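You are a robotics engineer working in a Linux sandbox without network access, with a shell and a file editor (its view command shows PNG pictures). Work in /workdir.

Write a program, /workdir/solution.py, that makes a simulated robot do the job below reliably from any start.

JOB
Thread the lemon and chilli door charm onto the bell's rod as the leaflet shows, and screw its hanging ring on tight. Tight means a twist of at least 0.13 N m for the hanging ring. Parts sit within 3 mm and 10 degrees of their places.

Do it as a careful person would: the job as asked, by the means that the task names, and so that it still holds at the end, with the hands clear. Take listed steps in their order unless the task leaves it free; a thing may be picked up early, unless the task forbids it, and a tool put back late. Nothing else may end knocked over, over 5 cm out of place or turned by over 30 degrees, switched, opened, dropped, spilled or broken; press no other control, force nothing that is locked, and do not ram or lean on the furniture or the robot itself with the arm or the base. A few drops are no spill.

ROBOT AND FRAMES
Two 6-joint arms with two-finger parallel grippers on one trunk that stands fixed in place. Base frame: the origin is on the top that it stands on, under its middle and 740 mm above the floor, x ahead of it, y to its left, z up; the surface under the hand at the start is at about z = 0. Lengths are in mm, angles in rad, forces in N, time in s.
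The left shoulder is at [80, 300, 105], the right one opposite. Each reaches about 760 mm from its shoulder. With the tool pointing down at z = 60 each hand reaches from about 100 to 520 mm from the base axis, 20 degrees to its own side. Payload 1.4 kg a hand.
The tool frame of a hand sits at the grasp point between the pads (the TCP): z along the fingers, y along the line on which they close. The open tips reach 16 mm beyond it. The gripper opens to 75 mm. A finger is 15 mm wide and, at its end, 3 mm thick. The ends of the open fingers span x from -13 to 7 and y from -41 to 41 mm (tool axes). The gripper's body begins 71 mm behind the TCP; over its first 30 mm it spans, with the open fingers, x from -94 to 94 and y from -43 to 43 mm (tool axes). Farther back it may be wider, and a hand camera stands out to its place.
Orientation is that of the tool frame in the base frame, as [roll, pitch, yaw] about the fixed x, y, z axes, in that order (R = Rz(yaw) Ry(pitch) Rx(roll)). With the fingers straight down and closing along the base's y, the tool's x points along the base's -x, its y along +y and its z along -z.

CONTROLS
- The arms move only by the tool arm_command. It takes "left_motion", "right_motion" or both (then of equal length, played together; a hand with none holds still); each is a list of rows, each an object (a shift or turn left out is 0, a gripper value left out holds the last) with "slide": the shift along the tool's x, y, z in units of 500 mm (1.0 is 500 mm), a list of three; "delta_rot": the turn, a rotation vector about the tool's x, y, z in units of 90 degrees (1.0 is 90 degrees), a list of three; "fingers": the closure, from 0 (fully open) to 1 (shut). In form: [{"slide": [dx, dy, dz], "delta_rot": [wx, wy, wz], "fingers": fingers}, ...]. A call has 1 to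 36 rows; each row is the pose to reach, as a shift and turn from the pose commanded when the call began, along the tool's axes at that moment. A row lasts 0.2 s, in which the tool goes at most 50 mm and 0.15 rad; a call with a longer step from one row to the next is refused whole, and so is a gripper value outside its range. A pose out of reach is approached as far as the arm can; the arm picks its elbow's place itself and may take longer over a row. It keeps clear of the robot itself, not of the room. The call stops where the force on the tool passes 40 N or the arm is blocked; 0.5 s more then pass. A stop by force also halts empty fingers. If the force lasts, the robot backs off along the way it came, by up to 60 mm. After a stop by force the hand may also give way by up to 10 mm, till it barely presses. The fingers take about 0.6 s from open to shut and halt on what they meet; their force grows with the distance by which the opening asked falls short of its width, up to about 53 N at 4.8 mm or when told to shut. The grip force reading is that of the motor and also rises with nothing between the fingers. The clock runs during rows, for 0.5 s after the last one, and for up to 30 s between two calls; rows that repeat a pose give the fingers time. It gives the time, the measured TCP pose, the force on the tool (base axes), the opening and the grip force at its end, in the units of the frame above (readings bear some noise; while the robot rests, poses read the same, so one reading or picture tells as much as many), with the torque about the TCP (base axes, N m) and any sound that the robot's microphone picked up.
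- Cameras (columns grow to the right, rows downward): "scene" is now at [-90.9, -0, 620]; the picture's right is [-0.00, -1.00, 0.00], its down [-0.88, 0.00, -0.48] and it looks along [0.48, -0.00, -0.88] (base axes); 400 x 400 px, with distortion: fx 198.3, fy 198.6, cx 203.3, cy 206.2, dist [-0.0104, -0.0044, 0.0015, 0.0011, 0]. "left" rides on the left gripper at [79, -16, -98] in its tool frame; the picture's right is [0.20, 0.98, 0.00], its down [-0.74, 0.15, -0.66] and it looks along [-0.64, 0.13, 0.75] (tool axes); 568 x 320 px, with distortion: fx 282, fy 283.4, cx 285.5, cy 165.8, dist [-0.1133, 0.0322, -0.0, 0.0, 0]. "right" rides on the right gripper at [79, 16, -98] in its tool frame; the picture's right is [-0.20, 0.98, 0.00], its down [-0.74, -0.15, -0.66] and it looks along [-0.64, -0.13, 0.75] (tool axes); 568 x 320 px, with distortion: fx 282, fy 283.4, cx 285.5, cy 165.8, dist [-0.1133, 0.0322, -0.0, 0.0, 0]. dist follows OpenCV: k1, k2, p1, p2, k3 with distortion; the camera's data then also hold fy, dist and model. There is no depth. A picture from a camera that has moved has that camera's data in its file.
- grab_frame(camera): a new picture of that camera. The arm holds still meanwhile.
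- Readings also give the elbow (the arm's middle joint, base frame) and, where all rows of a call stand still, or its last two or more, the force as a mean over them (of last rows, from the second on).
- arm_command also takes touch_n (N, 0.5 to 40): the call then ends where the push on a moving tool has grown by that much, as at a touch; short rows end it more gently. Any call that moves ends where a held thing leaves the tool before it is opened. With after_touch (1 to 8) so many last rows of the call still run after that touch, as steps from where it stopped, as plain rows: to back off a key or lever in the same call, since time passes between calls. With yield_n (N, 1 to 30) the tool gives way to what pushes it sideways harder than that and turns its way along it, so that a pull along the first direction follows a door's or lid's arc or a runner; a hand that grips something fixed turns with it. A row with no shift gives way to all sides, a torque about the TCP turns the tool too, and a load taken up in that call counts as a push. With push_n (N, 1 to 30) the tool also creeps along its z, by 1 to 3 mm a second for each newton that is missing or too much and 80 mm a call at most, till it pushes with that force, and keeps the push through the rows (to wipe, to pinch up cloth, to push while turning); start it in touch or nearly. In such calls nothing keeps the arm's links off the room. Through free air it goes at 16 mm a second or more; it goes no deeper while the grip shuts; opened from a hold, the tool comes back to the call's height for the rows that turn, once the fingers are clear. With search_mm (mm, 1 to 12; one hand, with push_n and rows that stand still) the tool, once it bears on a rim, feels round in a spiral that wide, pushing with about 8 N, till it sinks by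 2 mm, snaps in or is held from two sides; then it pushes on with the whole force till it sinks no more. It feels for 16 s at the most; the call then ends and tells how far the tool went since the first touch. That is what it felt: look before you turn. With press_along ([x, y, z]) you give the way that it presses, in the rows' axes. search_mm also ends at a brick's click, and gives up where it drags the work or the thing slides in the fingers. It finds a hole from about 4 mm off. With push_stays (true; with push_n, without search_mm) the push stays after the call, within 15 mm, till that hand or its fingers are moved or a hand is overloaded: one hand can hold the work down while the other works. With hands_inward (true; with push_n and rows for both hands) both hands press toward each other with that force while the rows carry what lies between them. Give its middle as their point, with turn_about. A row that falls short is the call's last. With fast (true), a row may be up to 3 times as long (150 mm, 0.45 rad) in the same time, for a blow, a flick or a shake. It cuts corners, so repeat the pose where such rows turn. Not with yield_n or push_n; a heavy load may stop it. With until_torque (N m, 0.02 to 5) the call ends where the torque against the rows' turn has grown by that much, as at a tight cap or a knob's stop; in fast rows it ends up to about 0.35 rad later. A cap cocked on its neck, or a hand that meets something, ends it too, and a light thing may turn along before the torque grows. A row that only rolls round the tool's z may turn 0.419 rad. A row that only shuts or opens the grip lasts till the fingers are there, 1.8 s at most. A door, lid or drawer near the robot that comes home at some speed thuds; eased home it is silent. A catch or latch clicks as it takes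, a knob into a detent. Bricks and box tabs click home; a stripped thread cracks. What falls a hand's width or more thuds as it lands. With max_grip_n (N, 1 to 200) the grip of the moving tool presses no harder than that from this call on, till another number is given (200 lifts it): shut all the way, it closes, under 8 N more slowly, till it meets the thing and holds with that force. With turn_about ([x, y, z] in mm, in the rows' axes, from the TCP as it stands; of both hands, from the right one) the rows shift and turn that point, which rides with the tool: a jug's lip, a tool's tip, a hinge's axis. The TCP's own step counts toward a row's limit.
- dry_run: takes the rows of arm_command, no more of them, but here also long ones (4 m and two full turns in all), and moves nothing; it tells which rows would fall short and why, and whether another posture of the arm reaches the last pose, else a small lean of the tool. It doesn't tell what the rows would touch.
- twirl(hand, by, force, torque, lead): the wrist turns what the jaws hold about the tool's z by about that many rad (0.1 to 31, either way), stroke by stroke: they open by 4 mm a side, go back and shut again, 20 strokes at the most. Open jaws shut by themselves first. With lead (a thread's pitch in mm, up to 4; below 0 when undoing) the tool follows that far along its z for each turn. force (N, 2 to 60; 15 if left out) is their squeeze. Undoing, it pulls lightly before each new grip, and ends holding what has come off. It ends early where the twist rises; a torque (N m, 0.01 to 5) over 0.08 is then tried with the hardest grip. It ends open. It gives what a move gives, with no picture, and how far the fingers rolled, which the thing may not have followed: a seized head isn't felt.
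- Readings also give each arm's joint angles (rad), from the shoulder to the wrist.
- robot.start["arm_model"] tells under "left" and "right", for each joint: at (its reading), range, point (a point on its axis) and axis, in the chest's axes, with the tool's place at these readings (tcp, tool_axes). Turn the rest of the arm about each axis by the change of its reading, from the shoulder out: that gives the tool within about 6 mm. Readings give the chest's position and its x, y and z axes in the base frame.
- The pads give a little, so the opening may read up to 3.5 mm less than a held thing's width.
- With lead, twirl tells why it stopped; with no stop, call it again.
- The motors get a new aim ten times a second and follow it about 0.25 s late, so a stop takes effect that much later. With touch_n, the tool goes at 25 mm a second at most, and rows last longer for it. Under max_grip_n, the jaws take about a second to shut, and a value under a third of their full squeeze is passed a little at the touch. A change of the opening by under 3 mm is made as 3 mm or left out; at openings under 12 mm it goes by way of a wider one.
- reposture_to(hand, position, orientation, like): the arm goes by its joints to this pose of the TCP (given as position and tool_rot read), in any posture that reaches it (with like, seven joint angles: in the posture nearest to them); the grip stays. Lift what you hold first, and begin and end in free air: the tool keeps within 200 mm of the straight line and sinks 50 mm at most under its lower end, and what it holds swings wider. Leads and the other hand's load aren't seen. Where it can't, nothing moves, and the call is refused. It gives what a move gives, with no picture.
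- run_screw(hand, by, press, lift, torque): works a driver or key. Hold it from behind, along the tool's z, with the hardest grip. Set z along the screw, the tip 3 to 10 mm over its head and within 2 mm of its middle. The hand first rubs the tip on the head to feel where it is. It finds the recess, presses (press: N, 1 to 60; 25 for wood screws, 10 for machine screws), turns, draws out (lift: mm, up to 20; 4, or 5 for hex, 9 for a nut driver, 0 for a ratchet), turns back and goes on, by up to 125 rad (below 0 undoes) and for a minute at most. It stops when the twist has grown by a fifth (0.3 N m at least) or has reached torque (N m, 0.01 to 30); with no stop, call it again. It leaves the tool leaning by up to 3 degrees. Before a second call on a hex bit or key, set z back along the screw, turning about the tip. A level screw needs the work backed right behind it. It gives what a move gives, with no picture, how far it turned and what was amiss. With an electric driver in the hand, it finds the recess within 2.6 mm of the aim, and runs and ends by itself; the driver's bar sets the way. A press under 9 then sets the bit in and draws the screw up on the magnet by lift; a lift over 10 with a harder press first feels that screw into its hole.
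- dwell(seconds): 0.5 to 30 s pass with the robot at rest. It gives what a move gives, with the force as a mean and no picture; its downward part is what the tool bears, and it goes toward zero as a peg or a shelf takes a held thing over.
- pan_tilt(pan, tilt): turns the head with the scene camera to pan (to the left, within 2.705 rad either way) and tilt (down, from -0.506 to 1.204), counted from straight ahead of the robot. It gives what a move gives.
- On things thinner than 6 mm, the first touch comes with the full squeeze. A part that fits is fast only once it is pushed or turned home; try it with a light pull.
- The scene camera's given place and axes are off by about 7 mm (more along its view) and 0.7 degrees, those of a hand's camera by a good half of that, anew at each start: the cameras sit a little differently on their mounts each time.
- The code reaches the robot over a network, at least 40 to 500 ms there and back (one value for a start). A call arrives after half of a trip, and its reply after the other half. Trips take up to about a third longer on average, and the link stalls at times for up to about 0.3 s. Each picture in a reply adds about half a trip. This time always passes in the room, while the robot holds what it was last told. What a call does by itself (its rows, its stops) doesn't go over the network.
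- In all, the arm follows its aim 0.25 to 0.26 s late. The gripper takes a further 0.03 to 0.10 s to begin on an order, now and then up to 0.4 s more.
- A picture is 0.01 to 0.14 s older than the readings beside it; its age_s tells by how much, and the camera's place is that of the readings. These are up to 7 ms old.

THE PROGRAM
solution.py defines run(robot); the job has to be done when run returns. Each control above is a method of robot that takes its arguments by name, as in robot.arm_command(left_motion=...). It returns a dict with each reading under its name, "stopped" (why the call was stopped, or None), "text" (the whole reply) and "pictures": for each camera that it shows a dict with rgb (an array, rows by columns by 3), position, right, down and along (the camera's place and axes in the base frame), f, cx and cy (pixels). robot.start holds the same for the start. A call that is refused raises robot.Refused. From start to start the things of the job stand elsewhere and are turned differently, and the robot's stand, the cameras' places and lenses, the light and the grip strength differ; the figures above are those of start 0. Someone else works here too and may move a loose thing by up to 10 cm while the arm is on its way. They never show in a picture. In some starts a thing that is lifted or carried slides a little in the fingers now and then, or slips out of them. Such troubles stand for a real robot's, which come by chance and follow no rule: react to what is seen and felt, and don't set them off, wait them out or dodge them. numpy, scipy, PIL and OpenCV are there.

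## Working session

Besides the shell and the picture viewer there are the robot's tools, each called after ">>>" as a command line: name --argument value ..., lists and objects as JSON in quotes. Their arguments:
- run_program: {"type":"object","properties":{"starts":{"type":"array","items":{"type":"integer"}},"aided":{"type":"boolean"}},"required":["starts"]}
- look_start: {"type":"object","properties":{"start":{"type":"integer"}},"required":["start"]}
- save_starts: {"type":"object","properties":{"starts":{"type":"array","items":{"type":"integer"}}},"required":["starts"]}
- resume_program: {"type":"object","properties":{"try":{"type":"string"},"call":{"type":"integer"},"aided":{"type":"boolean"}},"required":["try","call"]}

Start 0 reads:
t: 0.0
left_position: [398.7, 296.6, 117.3]
left_tool_rot: [-3.138, -0.016, -3.141]
left_wrist_force: [0.3, -0.4, 0.5]
left_wrist_torque: [0.0, 0.01, -0.02]
left_width: 75.0
left_gripper_force: 0.0
left_joint angles: [0.007, 0.45, 0.0, 1.306, 1.403, 1.566, 0.005]
left_elbow: [195.0, 299.0, 343.0]
right_position: [397.9, -296.8, 119.2]
right_tool_rot: [3.136, -0.028, -3.142]
right_wrist_force: [0.1, -0.1, 0.5]
right_wrist_torque: [0.0, -0.04, 0.0]
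right_width: 75.0
right_gripper_force: 0.0
right_joint angles: [0.007, 0.459, 0.0, 1.286, 1.424, 1.566, 0.005]
right_elbow: [196.9, -298.9, 341.9]
chest position: [-0.0, 0.1, 104.7]
chest axes: [[1.0, 0.0, 0.0], [0.0, 1.0, 0.0], [0.0, 0.0, 1.0]]
head pan, tilt: [0.0, 1.068]
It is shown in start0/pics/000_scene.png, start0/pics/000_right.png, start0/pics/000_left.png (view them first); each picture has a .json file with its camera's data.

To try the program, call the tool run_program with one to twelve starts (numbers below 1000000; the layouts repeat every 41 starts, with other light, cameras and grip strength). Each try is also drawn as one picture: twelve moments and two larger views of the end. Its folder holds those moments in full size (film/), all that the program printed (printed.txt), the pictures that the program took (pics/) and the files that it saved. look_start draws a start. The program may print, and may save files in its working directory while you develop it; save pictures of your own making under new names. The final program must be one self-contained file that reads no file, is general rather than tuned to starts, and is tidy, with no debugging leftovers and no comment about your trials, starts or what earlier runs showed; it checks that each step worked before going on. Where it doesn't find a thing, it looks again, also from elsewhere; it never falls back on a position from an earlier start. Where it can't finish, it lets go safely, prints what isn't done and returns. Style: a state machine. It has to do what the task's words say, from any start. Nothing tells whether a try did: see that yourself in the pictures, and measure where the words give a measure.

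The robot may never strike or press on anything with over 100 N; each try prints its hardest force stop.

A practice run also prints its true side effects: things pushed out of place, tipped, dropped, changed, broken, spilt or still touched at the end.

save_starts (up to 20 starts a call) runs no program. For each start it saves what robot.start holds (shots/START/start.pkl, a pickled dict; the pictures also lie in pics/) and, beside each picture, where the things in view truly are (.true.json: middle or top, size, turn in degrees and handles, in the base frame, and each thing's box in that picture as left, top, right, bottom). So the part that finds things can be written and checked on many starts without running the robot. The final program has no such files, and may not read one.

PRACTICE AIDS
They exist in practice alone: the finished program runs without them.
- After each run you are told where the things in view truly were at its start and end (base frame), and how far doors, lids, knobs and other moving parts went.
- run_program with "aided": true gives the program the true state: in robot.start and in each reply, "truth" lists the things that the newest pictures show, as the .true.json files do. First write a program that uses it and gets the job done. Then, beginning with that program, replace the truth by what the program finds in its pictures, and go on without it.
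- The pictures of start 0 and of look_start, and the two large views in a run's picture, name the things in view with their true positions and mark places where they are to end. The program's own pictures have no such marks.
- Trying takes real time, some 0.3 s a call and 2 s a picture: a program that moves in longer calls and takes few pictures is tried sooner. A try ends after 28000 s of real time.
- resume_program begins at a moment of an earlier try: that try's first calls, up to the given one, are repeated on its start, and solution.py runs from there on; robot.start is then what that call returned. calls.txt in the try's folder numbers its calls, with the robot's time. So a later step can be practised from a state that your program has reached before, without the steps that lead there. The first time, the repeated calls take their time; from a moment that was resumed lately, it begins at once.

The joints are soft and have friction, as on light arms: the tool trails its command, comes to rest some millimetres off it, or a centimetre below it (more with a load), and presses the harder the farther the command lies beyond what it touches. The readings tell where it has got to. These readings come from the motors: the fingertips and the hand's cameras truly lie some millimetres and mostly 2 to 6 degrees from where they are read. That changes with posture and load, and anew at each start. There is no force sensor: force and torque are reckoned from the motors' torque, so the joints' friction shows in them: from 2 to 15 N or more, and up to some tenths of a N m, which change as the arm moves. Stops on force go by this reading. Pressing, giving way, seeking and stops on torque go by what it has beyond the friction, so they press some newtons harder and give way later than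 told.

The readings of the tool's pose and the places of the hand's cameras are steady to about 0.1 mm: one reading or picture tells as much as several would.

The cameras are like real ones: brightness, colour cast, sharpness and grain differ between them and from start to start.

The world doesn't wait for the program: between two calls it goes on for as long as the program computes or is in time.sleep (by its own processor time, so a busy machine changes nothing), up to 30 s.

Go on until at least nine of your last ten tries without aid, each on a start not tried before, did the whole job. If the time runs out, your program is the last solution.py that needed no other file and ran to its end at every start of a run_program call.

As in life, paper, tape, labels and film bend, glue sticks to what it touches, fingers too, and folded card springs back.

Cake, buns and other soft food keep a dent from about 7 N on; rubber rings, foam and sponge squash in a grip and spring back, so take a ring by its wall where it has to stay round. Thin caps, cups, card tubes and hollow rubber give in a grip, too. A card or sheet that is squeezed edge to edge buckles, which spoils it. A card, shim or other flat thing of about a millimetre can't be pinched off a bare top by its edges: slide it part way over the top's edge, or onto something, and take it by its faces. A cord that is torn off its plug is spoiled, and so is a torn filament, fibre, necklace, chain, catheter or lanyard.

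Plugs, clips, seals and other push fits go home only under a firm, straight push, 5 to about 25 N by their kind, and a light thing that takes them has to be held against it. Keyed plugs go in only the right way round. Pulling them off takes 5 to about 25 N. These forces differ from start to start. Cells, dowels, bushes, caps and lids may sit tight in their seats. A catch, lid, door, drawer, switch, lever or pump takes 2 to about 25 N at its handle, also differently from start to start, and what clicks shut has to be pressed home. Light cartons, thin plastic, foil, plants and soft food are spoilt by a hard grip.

```bash
cd /workdir; ls -laR . | head -50; cat start0/pics/*.json; nproc; free -g; python3 -V
```

```text
.:
total 16
drwxr-xr-x  4 agent agent 4096 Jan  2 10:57 .
drwxr-xr-x 22 root  root  4096 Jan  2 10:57 ..
drwxr-xr-x  2 agent agent 4096 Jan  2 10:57 pics
drwxr-xr-x  3 agent agent 4096 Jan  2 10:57 start0

./pics:
total 8
drwxr-xr-x 2 agent agent 4096 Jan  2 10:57 .
drwxr-xr-x 4 agent agent 4096 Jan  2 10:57 ..

./start0:
total 12
drwxr-xr-x 3 agent agent 4096 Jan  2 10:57 .
drwxr-xr-x 4 agent agent 4096 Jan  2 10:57 ..
drwxr-xr-x 2 agent agent 4096 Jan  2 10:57 pics

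./start0/pics:
total 680
drwxr-xr-x 2 agent agent   4096 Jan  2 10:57 .
drwxr-xr-x 3 agent agent   4096 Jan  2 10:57 ..
-rw-r--r-- 1 agent agent    269 Jan  1  1970 000_left.json
-rw-r--r-- 1 agent agent 255513 Jan  1  1970 000_left.png
-rw-r--r-- 1 agent agent    271 Jan  1  1970 000_right.json
-rw-r--r-- 1 agent agent 210759 Jan  1  1970 000_right.png
-rw-r--r-- 1 agent agent    271 Jan  1  1970 000_scene.json
-rw-r--r-- 1 agent agent 201293 Jan  1  1970 000_scene.png
{"position": [320.7, 280.3, 217.7], "right": [-0.2016, 0.9794, -0.0003], "down": [0.7501, 0.1547, 0.6429], "along": [0.6297, 0.1293, -0.7659], "f": 282.0, "cx": 285.5, "cy": 165.8, "fy": 283.4, "dist": [-0.1133, 0.0322, -0.0, 0.0, 0], "model": "radial", "age_s": 0.113}{"position": [322.1, -281.4, 218.7], "right": [0.2034, 0.9791, -0.0011], "down": [0.7573, -0.1566, 0.6341], "along": [0.6206, -0.1298, -0.7733], "f": 282.0, "cx": 285.5, "cy": 165.8, "fy": 283.4, "dist": [-0.1133, 0.0322, -0.0, 0.0, 0], "model": "radial", "age_s": 0.121}{"position": [-90.9, -0.0, 620.0], "right": [-0.0007, -1.0, 0.0], "down": [-0.8764, 0.0006, -0.4816], "along": [0.4816, -0.0004, -0.8764], "f": 198.3, "cx": 203.3, "cy": 206.2, "fy": 198.6, "dist": [-0.0104, -0.0044, 0.0015, 0.0011, 0], "model": "radial", "age_s": 0.123}2
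               total        used        free      shared  buff/cache   available
Mem:               3           0           3           0           0           3
Swap:              0           0           0
Python 3.13.15
```

View /workdir/start0/pics/000_scene.png

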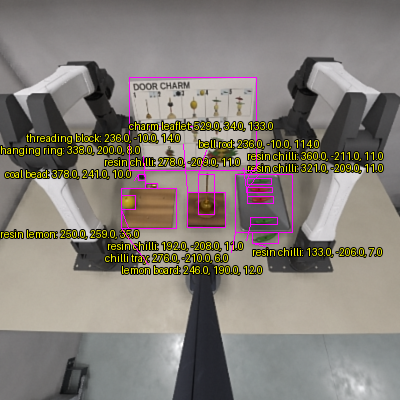

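View /workdir/start0/pics/000_right.png

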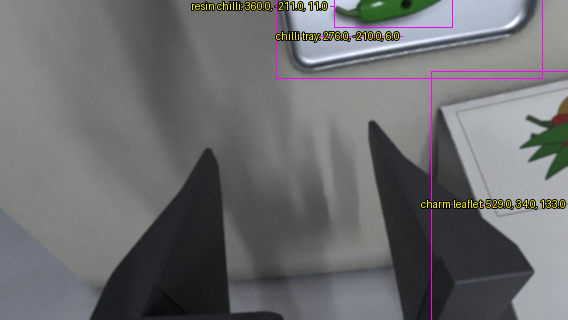

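View /workdir/start0/pics/000_left.png

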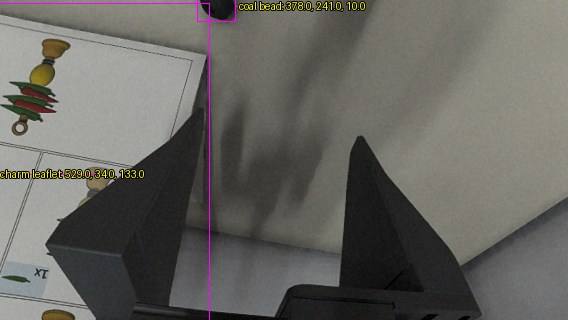

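>>> save_starts --starts '[0,1,2,3,4,5,6,7,8,9,10,11,12,13,14,15,16,17,18,19]'

```text
shots/0: start.pkl, pics/000_scene.true.json, pics/000_right.true.json, pics/000_left.true.json
shots/1: start.pkl, pics/000_scene.true.json, pics/000_right.true.json, pics/000_left.true.json
shots/2: start.pkl, pics/000_scene.true.json, pics/000_right.true.json, pics/000_left.true.json
shots/3: start.pkl, pics/000_scene.true.json, pics/000_right.true.json, pics/000_left.true.json
shots/4: start.pkl, pics/000_scene.true.json, pics/000_right.true.json, pics/000_left.true.json
shots/5: start.pkl, pics/000_scene.true.json, pics/000_right.true.json, pics/000_left.true.json
shots/6: start.pkl, pics/000_scene.true.json, pics/000_right.true.json, pics/000_left.true.json
shots/7: start.pkl, pics/000_scene.true.json, pics/000_right.true.json, pics/000_left.true.json
shots/8: start.pkl, pics/000_scene.true.json, pics/000_right.true.json, pics/000_left.true.json
shots/9: start.pkl, pics/000_scene.true.json, pics/000_right.true.json, pics/000_left.true.json
shots/10: start.pkl, pics/000_scene.true.json, pics/000_right.true.json, pics/000_left.true.json
shots/11: start.pkl, pics/000_scene.true.json, pics/000_right.true.json, pics/000_left.true.json
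shots/12: start.pkl, pics/000_scene.true.json, pics/000_right.true.json, pics/000_left.true.json
shots/13: start.pkl, pics/000_scene.true.json, pics/000_right.true.json, pics/000_left.true.json
shots/14: start.pkl, pics/000_scene.true.json, pics/000_right.true.json, pics/000_left.true.json
shots/15: start.pkl, pics/000_scene.true.json, pics/000_right.true.json, pics/000_left.true.json
shots/16: start.pkl, pics/000_scene.true.json, pics/000_right.true.json, pics/000_left.true.json
shots/17: start.pkl, pics/000_scene.true.json, pics/000_right.true.json, pics/000_left.true.json
shots/18: start.pkl, pics/000_scene.true.json, pics/000_right.true.json, pics/000_left.true.json
shots/19: start.pkl, pics/000_scene.true.json, pics/000_right.true.json, pics/000_left.true.json
```

>>> look_start --start 1

```text
t: 0.0
left_position: [397.7, 296.3, 111.0]
left_tool_rot: [-3.136, -0.021, 3.14]
left_wrist_force: [0.6, 0.1, -0.8]
left_wrist_torque: [0.03, -0.02, 0.0]
left_width: 74.9
left_gripper_force: 0.1
left_joint angles: [0.007, 0.45, 0.0, 1.332, 1.382, 1.566, 0.005]
left_elbow: [195.0, 299.0, 343.0]
right_position: [397.7, -296.5, 118.6]
right_tool_rot: [3.138, -0.032, -3.14]
right_wrist_force: [0.4, 0.1, -0.4]
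right_wrist_torque: [-0.01, -0.01, -0.01]
right_width: 74.9
right_gripper_force: 0.0
right_joint angles: [0.007, 0.461, 0.0, 1.286, 1.426, 1.566, 0.005]
right_elbow: [197.9, -298.9, 341.0]
chest position: [0.1, -0.1, 105.2]
chest axes: [[1.0, 0.0, 0.0], [0.0, 1.0, 0.0], [0.0, 0.0, 1.0]]
head pan, tilt: [0.017, 1.04]
pictures: runs/002_start1/pics/000_scene.png, runs/002_start1/pics/000_right.png, runs/002_start1/pics/000_left.png
```

```bash
cd /workdir; cat shots/0/pics/000_scene.true.json; echo; python3 -c "
import pickle
d=pickle.load(open('shots/0/start.pkl','rb'))
for k,v in d.items():
    if k=='pictures':
        for c,p in v.items():
            print(c,{a:(b if a!='rgb' else b.shape) for a,b in p.items()})
    else: print(k,v)
"; pip list 2>/dev/null
```

```text
{"time_s": 0.0, "things": [{"name": "coal bead", "centre": [378.0, 241.0, 10.0], "size": [23.0, 23.0, 16.0], "yaw": 75.0, "tilt": 139, "foot_top_z": [-6.0, 26.0], "box": [138, 174, 145, 180]}, {"name": "resin lemon", "centre": [250.0, 259.0, 35.0], "size": [45.0, 45.0, 50.0], "yaw": 50.0, "tilt": 0, "foot_top_z": [10.0, 60.0], "box": [121, 195, 135, 209]}, {"name": "resin chilli", "centre": [192.0, -208.0, 11.0], "size": [99.0, 21.0, 14.0], "yaw": -84.0, "tilt": 0, "foot_top_z": [4.0, 18.0], "box": [250, 217, 277, 224]}, {"name": "resin chilli", "centre": [321.0, -209.0, 11.0], "size": [99.0, 21.0, 14.0], "yaw": -95.0, "tilt": 0, "foot_top_z": [4.0, 18.0], "box": [247, 187, 272, 192]}, {"name": "resin chilli", "centre": [133.0, -206.0, 7.0], "size": [99.0, 21.0, 14.0], "yaw": -76.0, "tilt": 0, "foot_top_z": [0.0, 14.0], "box": [252, 232, 278, 243]}, {"name": "resin chilli", "centre": [278.0, -209.0, 11.0], "size": [99.0, 21.0, 14.0], "yaw": -86.0, "tilt": 0, "foot_top_z": [4.0, 18.0], "box": [247, 196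, 273, 203]}, {"name": "resin chilli", "centre": [360.0, -211.0, 11.0], "size": [99.0, 21.0, 14.0], "yaw": 94.0, "tilt": 0, "foot_top_z": [4.0, 18.0], "box": [247, 178, 271, 184]}, {"name": "hanging ring", "centre": [338.0, 200.0, 8.0], "size": [31.0, 15.0, 43.0], "yaw": 179.0, "tilt": 90, "foot_top_z": [-6.0, 21.0], "box": [145, 183, 157, 188]}, {"name": "chilli tray", "centre": [276.0, -210.0, 6.0], "size": [170.0, 240.0, 12.0], "yaw": -90.0, "tilt": 0, "foot_top_z": [0.0, 12.0], "box": [235, 174, 292, 232]}, {"name": "lemon board", "centre": [246.0, 190.0, 12.0], "size": [170.0, 160.0, 24.0], "yaw": -90.0, "tilt": 0, "foot_top_z": [0.0, 24.0], "box": [121, 188, 176, 228]}, {"name": "charm leaflet", "centre": [529.0, 34.0, 133.0], "size": [420.0, 193.0, 265.0], "yaw": -86.0, "tilt": 0, "foot_top_z": [0.0, 265.0], "box": [129, 77, 256, 170]}, {"name": "bell rod", "centre": [236.0, -10.0, 114.0], "size": [56.0, 56.0, 188.0], "yaw": -90.0, "tilt": 0, "foot_top_z": [20.0, 208.0], "box": [198, 174, 214, 214]}, {"name": "threading block", "centre": [236.0, -10.0, 14.0], "size": [130.0, 130.0, 28.0], "yaw": -90.0, "tilt": 0, "foot_top_z": [0.0, 28.0], "box": [187, 192, 225, 227]}]}
stopped None
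text t: 0.0
left_position: [398.7, 296.6, 117.3]
left_tool_rot: [-3.138, -0.016, -3.141]
left_wrist_force: [0.3, -0.4, 0.5]
left_wrist_torque: [0.0, 0.01, -0.02]
left_width: 75.0
left_gripper_force: 0.0
left_joint angles: [0.007, 0.45, 0.0, 1.306, 1.403, 1.566, 0.005]
left_elbow: [195.0, 299.0, 343.0]
right_position: [397.9, -296.8, 119.2]
right_tool_rot: [3.136, -0.028, -3.142]
right_wrist_force: [0.1, -0.1, 0.5]
right_wrist_torque: [0.0, -0.04, 0.0]
right_width: 75.0
right_gripper_force: 0.0
right_joint angles: [0.007, 0.459, 0.0, 1.286, 1.424, 1.566, 0.005]
right_elbow: [196.9, -298.9, 341.9]
chest position: [-0.0, 0.1, 104.7]
chest axes: [[1.0, 0.0, 0.0], [0.0, 1.0, 0.0], [0.0, 0.0, 1.0]]
head pan, tilt: [0.0, 1.068]
t 0.0
left_position [398.7, 296.6, 117.3]
left_tool_rot [-3.138, -0.016, -3.141]
left_wrist_force [0.3, -0.4, 0.5]
left_wrist_torque [0.0, 0.01, -0.02]
left_width 75.0
left_gripper_force 0.0
left_joint angles [0.007, 0.45, 0.0, 1.306, 1.403, 1.566, 0.005]
left_elbow [195.0, 299.0, 343.0]
right_position [397.9, -296.8, 119.2]
right_tool_rot [3.136, -0.028, -3.142]
right_wrist_force [0.1, -0.1, 0.5]
right_wrist_torque [0.0, -0.04, 0.0]
right_width 75.0
right_gripper_force 0.0
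right_joint angles [0.007, 0.459, 0.0, 1.286, 1.424, 1.566, 0.005]
right_elbow [196.9, -298.9, 341.9]
chest position [-0.0, 0.1, 104.7]
chest axes [[1.0, 0.0, 0.0], [0.0, 1.0, 0.0], [0.0, 0.0, 1.0]]
head pan, tilt [0.0, 1.068]
scene {'position': array([-90.9,  -0. , 620. ]), 'right': array([-7.e-04, -1.e+00,  0.e+00]), 'down': array([-8.764e-01,  6.000e-04, -4.816e-01]), 'along': array([ 4.816e-01, -4.000e-04, -8.764e-01]), 'f': 198.3, 'cx': 203.3, 'cy': 206.2, 'fy': 198.6, 'dist': array([-0.0104, -0.0044,  0.0015,  0.0011,  0.    ]), 'model': 'radial', 'age_s': 0.123, 'rgb': (400, 400, 3)}
right {'position': array([ 322.1, -281.4,  218.7]), 'right': array([ 0.2034,  0.9791, -0.0011]), 'down': array([ 0.7573, -0.1566,  0.6341]), 'along': array([ 0.6206, -0.1298, -0.7733]), 'f': 282.0, 'cx': 285.5, 'cy': 165.8, 'fy': 283.4, 'dist': array([-0.1133,  0.0322, -0.    ,  0.    ,  0.    ]), 'model': 'radial', 'age_s': 0.121, 'rgb': (320, 568, 3)}
left {'position': array([320.7, 280.3, 217.7]), 'right': array([-2.016e-01,  9.794e-01, -3.000e-04]), 'down': array([0.7501, 0.1547, 0.6429]), 'along': array([ 0.6297,  0.1293, -0.7659]), 'f': 282.0, 'cx': 285.5, 'cy': 165.8, 'fy': 283.4, 'dist': array([-0.1133,  0.0322, -0.    ,  0.    ,  0.    ]), 'model': 'radial', 'age_s': 0.113, 'rgb': (320, 568, 3)}
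arm_model {'left': {'at': [0.00646, 0.45012, 0.0, 1.30516, 1.40272, 1.56643, 0.00576], 'range': [[-2.58309, 3.01942], [-1.53589, 2.05949], [0.0, 0.0], [0.03491, 3.05433], [-1.53589, 1.53589], [0.03491, 3.10669], [-2.05949, 2.05949]], 'point': [[60.0, 300.0, -40.9], [80.0, 299.8, 0.0], [80.0, 299.8, 0.0], [194.8, 299.1, 237.7], [446.7, 297.5, 251.8], [485.0, 297.3, 177.2], [444.9, 297.4, 142.5]], 'axis': [[0.0, 0.0, -1.0], [0.0064, 1.0, 0.0], [0.0, 0.0, 0.0], [0.0064, 1.0, 0.0], [0.0064, 1.0, 0.0], [0.9999, -0.0064, -0.0162], [0.0162, 0.0043, 0.9999]], 'slides': [False, False, False, False, False, False, False], 'tcp': [398.8, 296.8, 12.3], 'tool_axes': [[-0.9999, 0.0006, 0.0162], [0.0005, 1.0, -0.0043], [-0.0162, -0.0043, -0.9999]]}, 'right': {'at': [0.00628, 0.45955, 0.0, 1.28596, 1.42419, 1.56608, 0.00576], 'range': [[-2.58309, 3.01942], [-1.53589, 2.05949], [0.0, 0.0], [0.03491, 3.05433], [-1.53589, 1.53589], [0.03491, 3.10669], [-2.05949, 2.05949]], 'point': [[60.0, -300.0, -40.9], [80.0, -299.8, 0.0], [80.0, -299.8, 0.0], [197.1, -299.1, 236.7], [448.8, -297.5, 253.2], [486.2, -297.3, 178.1], [445.7, -297.4, 143.9]], 'axis': [[0.0, 0.0, 1.0], [-0.0063, 1.0, 0.0], [0.0, 0.0, 0.0], [-0.0063, 1.0, 0.0], [-0.0063, 1.0, 0.0], [-0.9996, -0.0063, 0.0281], [-0.0281, 0.0045, -0.9996]], 'slides': [False, False, False, False, False, False, False], 'tcp': [398.0, -296.8, 14.2], 'tool_axes': [[-0.9996, -0.0005, 0.0281], [-0.0004, 1.0, 0.0045], [-0.0281, 0.0045, -0.9996]]}}
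```

View /workdir/runs/002_start1/pics/000_scene.png

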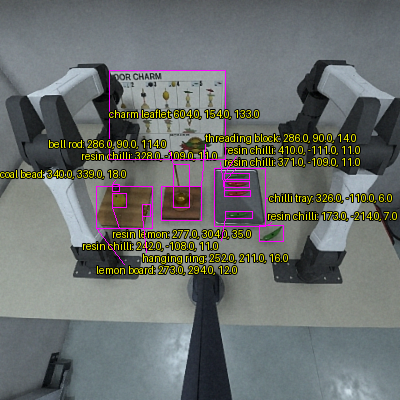

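```bash
cd /workdir; mkdir -p dev; cat > dev/mont.py <<'E'
import pickle,cv2,numpy as np,sys,json
ims=[]
for s in range(20):
    d=pickle.load(open(f'shots/{s}/start.pkl','rb'))
    im=d['pictures']['scene']['rgb'][50:270,80:320]
    ims.append(cv2.resize(im,None,fx=2.5,fy=2.5,interpolation=cv2.INTER_CUBIC)[:,:,::-1].copy())
    cv2.putText(ims[-1],str(s),(5,20),0,0.7,(0,0,255),2)
for k in range(0,18,6):
    cv2.imwrite(f'dev/m{k}.png',np.vstack([np.hstack(ims[k:k+3]),np.hstack(ims[k+3:k+6])]))
for s in range(20):
    t=json.load(open(f'shots/{s}/pics/000_scene.true.json'))
    print(s)
    for th in t['things']: print('   ',th['name'],th['centre'],th['size'],th['yaw'],th['tilt'])
E
python3 dev/mont.py | head -150
```

```text
0
    coal bead [378.0, 241.0, 10.0] [23.0, 23.0, 16.0] 75.0 139
    resin lemon [250.0, 259.0, 35.0] [45.0, 45.0, 50.0] 50.0 0
    resin chilli [192.0, -208.0, 11.0] [99.0, 21.0, 14.0] -84.0 0
    resin chilli [321.0, -209.0, 11.0] [99.0, 21.0, 14.0] -95.0 0
    resin chilli [133.0, -206.0, 7.0] [99.0, 21.0, 14.0] -76.0 0
    resin chilli [278.0, -209.0, 11.0] [99.0, 21.0, 14.0] -86.0 0
    resin chilli [360.0, -211.0, 11.0] [99.0, 21.0, 14.0] 94.0 0
    hanging ring [338.0, 200.0, 8.0] [31.0, 15.0, 43.0] 179.0 90
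    chilli tray [276.0, -210.0, 6.0] [170.0, 240.0, 12.0] -90.0 0
    lemon board [246.0, 190.0, 12.0] [170.0, 160.0, 24.0] -90.0 0
    charm leaflet [529.0, 34.0, 133.0] [420.0, 193.0, 265.0] -86.0 0
    bell rod [236.0, -10.0, 114.0] [56.0, 56.0, 188.0] -90.0 0
    threading block [236.0, -10.0, 14.0] [130.0, 130.0, 28.0] -90.0 0
1
    coal bead [340.0, 339.0, 18.0] [23.0, 23.0, 16.0] -5.0 0
    resin lemon [277.0, 304.0, 35.0] [45.0, 45.0, 50.0] 74.0 0
    resin chilli [242.0, -108.0, 11.0] [99.0, 21.0, 14.0] -84.0 0
    resin chilli [371.0, -109.0, 11.0] [99.0, 21.0, 14.0] -95.0 0
    resin chilli [173.0, -214.0, 7.0] [99.0, 21.0, 14.0] -61.0 0
    resin chilli [328.0, -109.0, 11.0] [99.0, 21.0, 14.0] -86.0 0
    resin chilli [410.0, -111.0, 11.0] [99.0, 21.0, 14.0] 94.0 0
    hanging ring [252.0, 211.0, 16.0] [31.0, 15.0, 43.0] 88.0 100
    lemon board [273.0, 294.0, 12.0] [170.0, 160.0, 24.0] -92.0 0
    chilli tray [326.0, -110.0, 6.0] [170.0, 240.0, 12.0] -90.0 0
    charm leaflet [604.0, 154.0, 133.0] [420.0, 193.0, 265.0] -88.0 0
    bell rod [286.0, 90.0, 114.0] [56.0, 56.0, 188.0] -90.0 0
    threading block [286.0, 90.0, 14.0] [130.0, 130.0, 28.0] -90.0 0
2
    coal bead [312.0, 365.0, 18.0] [23.0, 23.0, 16.0] -23.0 0
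    resin lemon [179.0, 467.0, 24.0] [45.0, 45.0, 50.0] 15.0 55
    resin chilli [121.0, -115.0, 7.0] [99.0, 21.0, 14.0] -128.0 0
    resin chilli [321.0, -109.0, 11.0] [99.0, 21.0, 14.0] -95.0 0
    resin chilli [231.0, -111.0, 11.0] [99.0, 21.0, 14.0] 86.0 0
    resin chilli [278.0, -109.0, 11.0] [99.0, 21.0, 14.0] -86.0 0
    resin chilli [360.0, -111.0, 11.0] [99.0, 21.0, 14.0] 94.0 0
    hanging ring [189.0, 207.0, 15.0] [31.0, 15.0, 43.0] 62.0 104
    lemon board [246.0, 290.0, 12.0] [170.0, 160.0, 24.0] -90.0 0
    charm leaflet [527.0, 126.0, 133.0] [420.0, 193.0, 265.0] -92.0 0
    chilli tray [276.0, -110.0, 6.0] [170.0, 240.0, 12.0] -90.0 0
    bell rod [236.0, 90.0, 114.0] [56.0, 56.0, 188.0] -90.0 0
    threading block [236.0, 90.0, 14.0] [130.0, 130.0, 28.0] -90.0 0
3
    coal bead [32.0, 125.0, 18.0] [23.0, 23.0, 16.0] 58.0 0
    resin lemon [158.0, 153.0, 35.0] [45.0, 45.0, 50.0] 145.0 0
    resin chilli [306.0, -270.0, 7.0] [99.0, 21.0, 14.0] -52.0 0
    resin chilli [445.0, -133.0, 11.0] [99.0, 21.0, 14.0] -50.0 0
    resin chilli [384.0, -198.0, 11.0] [99.0, 21.0, 14.0] 131.0 0
    resin chilli [415.0, -163.0, 11.0] [99.0, 21.0, 14.0] -41.0 0
    resin chilli [475.0, -107.0, 11.0] [99.0, 21.0, 14.0] 139.0 0
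    hanging ring [122.0, 43.0, 16.0] [31.0, 15.0, 43.0] -15.0 100
    chilli tray [414.0, -165.0, 6.0] [170.0, 240.0, 12.0] -45.0 0
    charm leaflet [508.0, 118.0, 133.0] [420.0, 193.0, 265.0] -40.0 0
    bell rod [245.0, -52.0, 114.0] [56.0, 56.0, 188.0] -45.0 0
    threading block [245.0, -52.0, 14.0] [130.0, 130.0, 28.0] -45.0 0
    lemon board [110.0, 96.0, 12.0] [170.0, 160.0, 24.0] -45.0 0
4
    coal bead [374.0, 258.0, 18.0] [23.0, 23.0, 16.0] -134.0 0
    resin lemon [244.0, 307.0, 35.0] [45.0, 45.0, 50.0] 73.0 0
    resin chilli [242.0, -158.0, 11.0] [99.0, 21.0, 14.0] -84.0 0
    resin chilli [371.0, -159.0, 11.0] [99.0, 21.0, 14.0] -95.0 0
    resin chilli [281.0, -161.0, 11.0] [99.0, 21.0, 14.0] 86.0 0
    resin chilli [328.0, -159.0, 11.0] [99.0, 21.0, 14.0] -86.0 0
    resin chilli [410.0, -161.0, 11.0] [99.0, 21.0, 14.0] 94.0 0
    hanging ring [241.0, 229.0, 9.0] [31.0, 15.0, 43.0] -169.0 86
    lemon board [322.0, 263.0, 12.0] [170.0, 160.0, 24.0] -73.0 0
    chilli tray [326.0, -160.0, 6.0] [170.0, 240.0, 12.0] -90.0 0
    charm leaflet [564.0, 99.0, 133.0] [420.0, 193.0, 265.0] -90.0 0
    bell rod [286.0, 40.0, 114.0] [56.0, 56.0, 188.0] -90.0 0
    threading block [286.0, 40.0, 14.0] [130.0, 130.0, 28.0] -90.0 0
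5
    coal bead [246.0, 227.0, 18.0] [23.0, 23.0, 16.0] 173.0 0
    resin lemon [230.0, 484.0, 22.0] [45.0, 45.0, 50.0] 169.0 101
    resin chilli [192.0, -108.0, 11.0] [99.0, 21.0, 14.0] -84.0 0
    resin chilli [321.0, -109.0, 11.0] [99.0, 21.0, 14.0] -95.0 0
    resin chilli [123.0, -204.0, 7.0] [99.0, 21.0, 14.0] -104.0 0
    resin chilli [278.0, -109.0, 11.0] [99.0, 21.0, 14.0] -86.0 0
    resin chilli [360.0, -111.0, 11.0] [99.0, 21.0, 14.0] 94.0 0
    hanging ring [177.0, 245.0, 13.0] [31.0, 15.0, 43.0] 62.0 90
    lemon board [257.0, 289.0, 12.0] [170.0, 160.0, 24.0] -95.0 0
    chilli tray [276.0, -110.0, 6.0] [170.0, 240.0, 12.0] -90.0 0
    bell rod [236.0, 90.0, 114.0] [56.0, 56.0, 188.0] -90.0 0
    threading block [236.0, 90.0, 14.0] [130.0, 130.0, 28.0] -90.0 0
    charm leaflet [548.0, 39.0, 133.0] [420.0, 193.0, 265.0] -89.0 0
6
    coal bead [250.0, 366.0, 18.0] [23.0, 23.0, 16.0] 94.0 0
    resin lemon [420.0, 298.0, 22.0] [45.0, 45.0, 50.0] -55.0 79
    resin chilli [284.0, -213.0, 7.0] [99.0, 21.0, 14.0] -10.0 0
    resin chilli [370.0, -109.0, 11.0] [99.0, 21.0, 14.0] -95.0 0
    resin chilli [281.0, -111.0, 11.0] [99.0, 21.0, 14.0] 86.0 0
    resin chilli [328.0, -109.0, 11.0] [99.0, 21.0, 14.0] -86.0 0
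    resin chilli [410.0, -111.0, 11.0] [99.0, 21.0, 14.0] 94.0 0
    hanging ring [346.0, 198.0, 10.0] [31.0, 15.0, 43.0] 110.0 83
    lemon board [296.0, 290.0, 12.0] [170.0, 160.0, 24.0] -90.0 0
    chilli tray [326.0, -110.0, 6.0] [170.0, 240.0, 12.0] -90.0 0
    charm leaflet [567.0, 119.0, 133.0] [420.0, 193.0, 265.0] -88.0 0
    bell rod [286.0, 90.0, 114.0] [56.0, 56.0, 188.0] -90.0 0
    threading block [286.0, 90.0, 14.0] [130.0, 130.0, 28.0] -90.0 0
7
    coal bead [264.0, 326.0, 18.0] [23.0, 23.0, 16.0] 103.0 0
    resin lemon [292.0, 421.0, 35.0] [45.0, 45.0, 50.0] 61.0 0
    resin chilli [242.0, -58.0, 11.0] [99.0, 21.0, 14.0] -84.0 0
    resin chilli [371.0, -59.0, 11.0] [99.0, 21.0, 14.0] -95.0 0
    resin chilli [281.0, -61.0, 11.0] [99.0, 21.0, 14.0] 86.0 0
    resin chilli [328.0, -59.0, 11.0] [99.0, 21.0, 14.0] -86.0 0
    resin chilli [410.0, -61.0, 11.0] [99.0, 21.0, 14.0] 94.0 0
    hanging ring [213.0, 300.0, 13.0] [31.0, 15.0, 43.0] -50.0 119
    lemon board [296.0, 340.0, 12.0] [170.0, 160.0, 24.0] -90.0 0
    bell rod [286.0, 140.0, 114.0] [56.0, 56.0, 188.0] -90.0 0
    threading block [286.0, 140.0, 14.0] [130.0, 130.0, 28.0] -90.0 0
    charm leaflet [566.0, 79.0, 133.0] [420.0, 193.0, 265.0] -90.0 0
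    chilli tray [326.0, -60.0, 6.0] [170.0, 240.0, 12.0] -90.0 0
8
    coal bead [231.0, 367.0, 10.0] [23.0, 23.0, 16.0] -93.0 139
    resin chilli [194.0, -180.0, 11.0] [99.0, 21.0, 14.0] -71.0 0
    resin chilli [319.0, -151.0, 11.0] [99.0, 21.0, 14.0] -82.0 0
    resin chilli [233.0, -174.0, 11.0] [99.0, 21.0, 14.0] 99.0 0
    resin chilli [278.0, -161.0, 11.0] [99.0, 21.0, 14.0] -73.0 0
    resin chilli [358.0, -145.0, 11.0] [99.0, 21.0, 14.0] 107.0 0
    hanging ring [265.0, 246.0, 16.0] [31.0, 15.0, 43.0] -35.0 100
    lemon board [265.0, 242.0, 12.0] [170.0, 160.0, 24.0] -98.0 0
    chilli tray [276.0, -163.0, 6.0] [170.0, 240.0, 12.0] -77.0 0
    charm leaflet [542.0, 46.0, 133.0] [420.0, 193.0, 265.0] -90.0 0
    bell rod [236.0, 40.0, 114.0] [56.0, 56.0, 188.0] -90.0 0
    threading block [236.0, 40.0, 14.0] [130.0, 130.0, 28.0] -90.0 0
9
    coal bead [309.0, 218.0, 18.0] [23.0, 23.0, 16.0] 63.0 0
    resin lemon [349.0, 298.0, 35.0] [45.0, 45.0, 50.0] -137.0 0
    resin chilli [242.0, -158.0, 11.0] [99.0, 21.0, 14.0] -84.0 0
    resin chilli [371.0, -159.0, 11.0] [99.0, 21.0, 14.0] -95.0 0
    resin chilli [177.0, -135.0, 7.0] [99.0, 21.0, 14.0] 72.0 0
    resin chilli [328.0, -159.0, 11.0] [99.0, 21.0, 14.0] -86.0 0
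    resin chilli [410.0, -161.0, 11.0] [99.0, 21.0, 14.0] 94.0 0
    hanging ring [205.0, 186.0, 8.0] [31.0, 15.0, 43.0] 6.0 87
    lemon board [292.0, 231.0, 12.0] [170.0, 160.0, 24.0] -88.0 0
    chilli tray [326.0, -160.0, 6.0] [170.0, 240.0, 12.0] -90.0 0
    bell rod [286.0, 40.0, 114.0] [56.0, 56.0, 188.0] -90.0 0
    threading block [286.0, 40.0, 14.0] [130.0, 130.0, 28.0] -90.0 0
    charm leaflet [605.0, -66.0, 133.0] [420.0, 193.0, 265.0] -89.0 0
10
    coal bead [229.0, 249.0, 18.0] [23.0, 23.0, 16.0] 174.0 0
    resin lemon [228.0, 185.0, 35.0] [45.0, 45.0, 50.0] -57.0 0
    resin chilli [192.0, -208.0, 11.0] [99.0, 21.0, 14.0] -84.0 0
    resin chilli [321.0, -209.0, 11.0] [99.0, 21.0, 14.0] -95.0 0
    resin chilli [231.0, -211.0, 11.0] [99.0, 21.0, 14.0] 86.0 0
    resin chilli [278.0, -209.0, 11.0] [99.0, 21.0, 14.0] -86.0 0
    resin chilli [360.0, -211.0, 11.0] [99.0, 21.0, 14.0] 94.0 0
    hanging ring [190.0, 96.0, 11.0] [31.0, 15.0, 43.0] 129.0 80
    chilli tray [276.0, -210.0, 6.0] [170.0, 240.0, 12.0] -90.0 0
    lemon board [246.0, 190.0, 12.0] [170.0, 160.0, 24.0] -90.0 0
```

View /workdir/dev/m0.png

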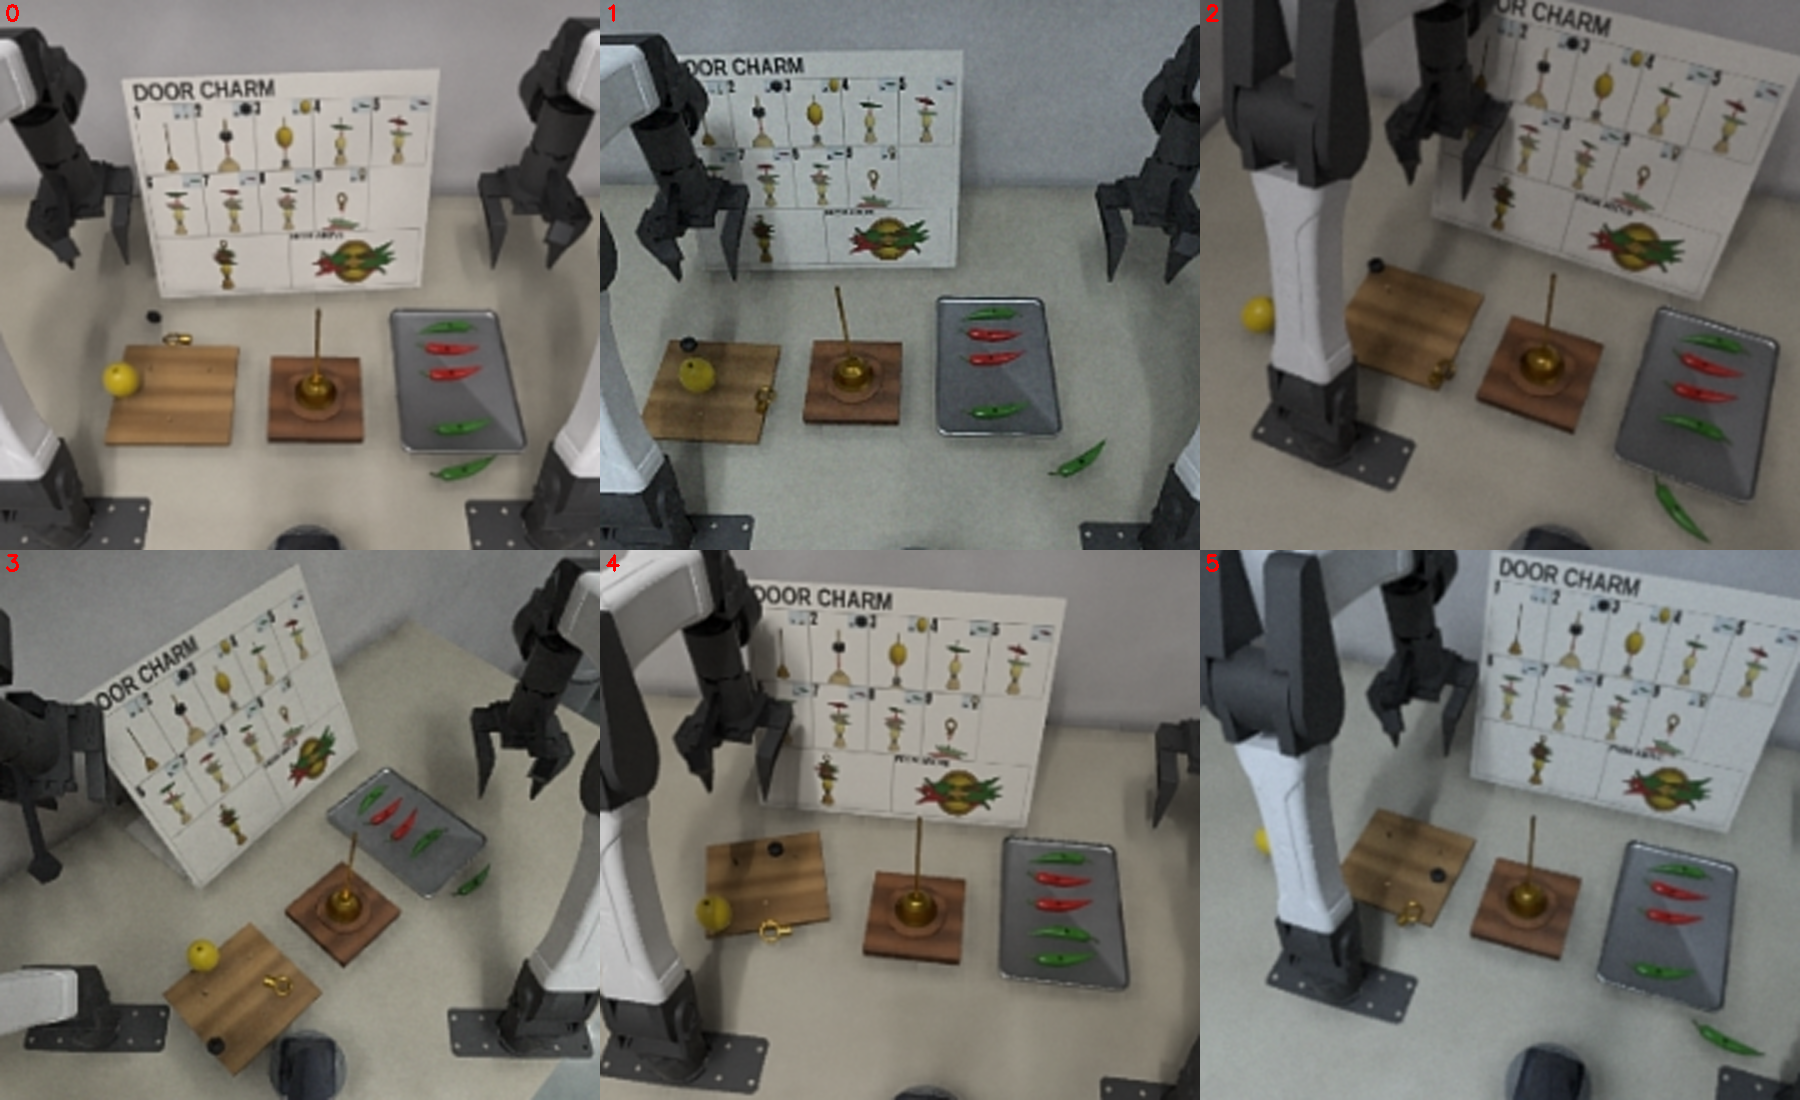

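>>> save_starts --starts '[20,21,22,23,24,25,26,27,28,29,30,31,32,33,34,35,36,37,38,39]'

```text
shots/20: start.pkl, pics/000_scene.true.json, pics/000_right.true.json, pics/000_left.true.json
shots/21: start.pkl, pics/000_scene.true.json, pics/000_right.true.json, pics/000_left.true.json
shots/22: start.pkl, pics/000_scene.true.json, pics/000_right.true.json, pics/000_left.true.json
shots/23: start.pkl, pics/000_scene.true.json, pics/000_right.true.json, pics/000_left.true.json
shots/24: start.pkl, pics/000_scene.true.json, pics/000_right.true.json, pics/000_left.true.json
shots/25: start.pkl, pics/000_scene.true.json, pics/000_right.true.json, pics/000_left.true.json
shots/26: start.pkl, pics/000_scene.true.json, pics/000_right.true.json, pics/000_left.true.json
shots/27: start.pkl, pics/000_scene.true.json, pics/000_right.true.json, pics/000_left.true.json
shots/28: start.pkl, pics/000_scene.true.json, pics/000_right.true.json, pics/000_left.true.json
shots/29: start.pkl, pics/000_scene.true.json, pics/000_right.true.json, pics/000_left.true.json
shots/30: start.pkl, pics/000_scene.true.json, pics/000_right.true.json, pics/000_left.true.json
shots/31: start.pkl, pics/000_scene.true.json, pics/000_right.true.json, pics/000_left.true.json
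shots/32: start.pkl, pics/000_scene.true.json, pics/000_right.true.json, pics/000_left.true.json
shots/33: start.pkl, pics/000_scene.true.json, pics/000_right.true.json, pics/000_left.true.json
shots/34: start.pkl, pics/000_scene.true.json, pics/000_right.true.json, pics/000_left.true.json
shots/35: start.pkl, pics/000_scene.true.json, pics/000_right.true.json, pics/000_left.true.json
shots/36: start.pkl, pics/000_scene.true.json, pics/000_right.true.json, pics/000_left.true.json
shots/37: start.pkl, pics/000_scene.true.json, pics/000_right.true.json, pics/000_left.true.json
shots/38: start.pkl, pics/000_scene.true.json, pics/000_right.true.json, pics/000_left.true.json
shots/39: start.pkl, pics/000_scene.true.json, pics/000_right.true.json, pics/000_left.true.json
```

>>> save_starts --starts '[40,41,42,43]'

```text
shots/40: start.pkl, pics/000_scene.true.json, pics/000_right.true.json, pics/000_left.true.json
shots/41: start.pkl, pics/000_scene.true.json, pics/000_right.true.json, pics/000_left.true.json
shots/42: start.pkl, pics/000_scene.true.json, pics/000_right.true.json, pics/000_left.true.json
shots/43: start.pkl, pics/000_scene.true.json, pics/000_right.true.json, pics/000_left.true.json
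```

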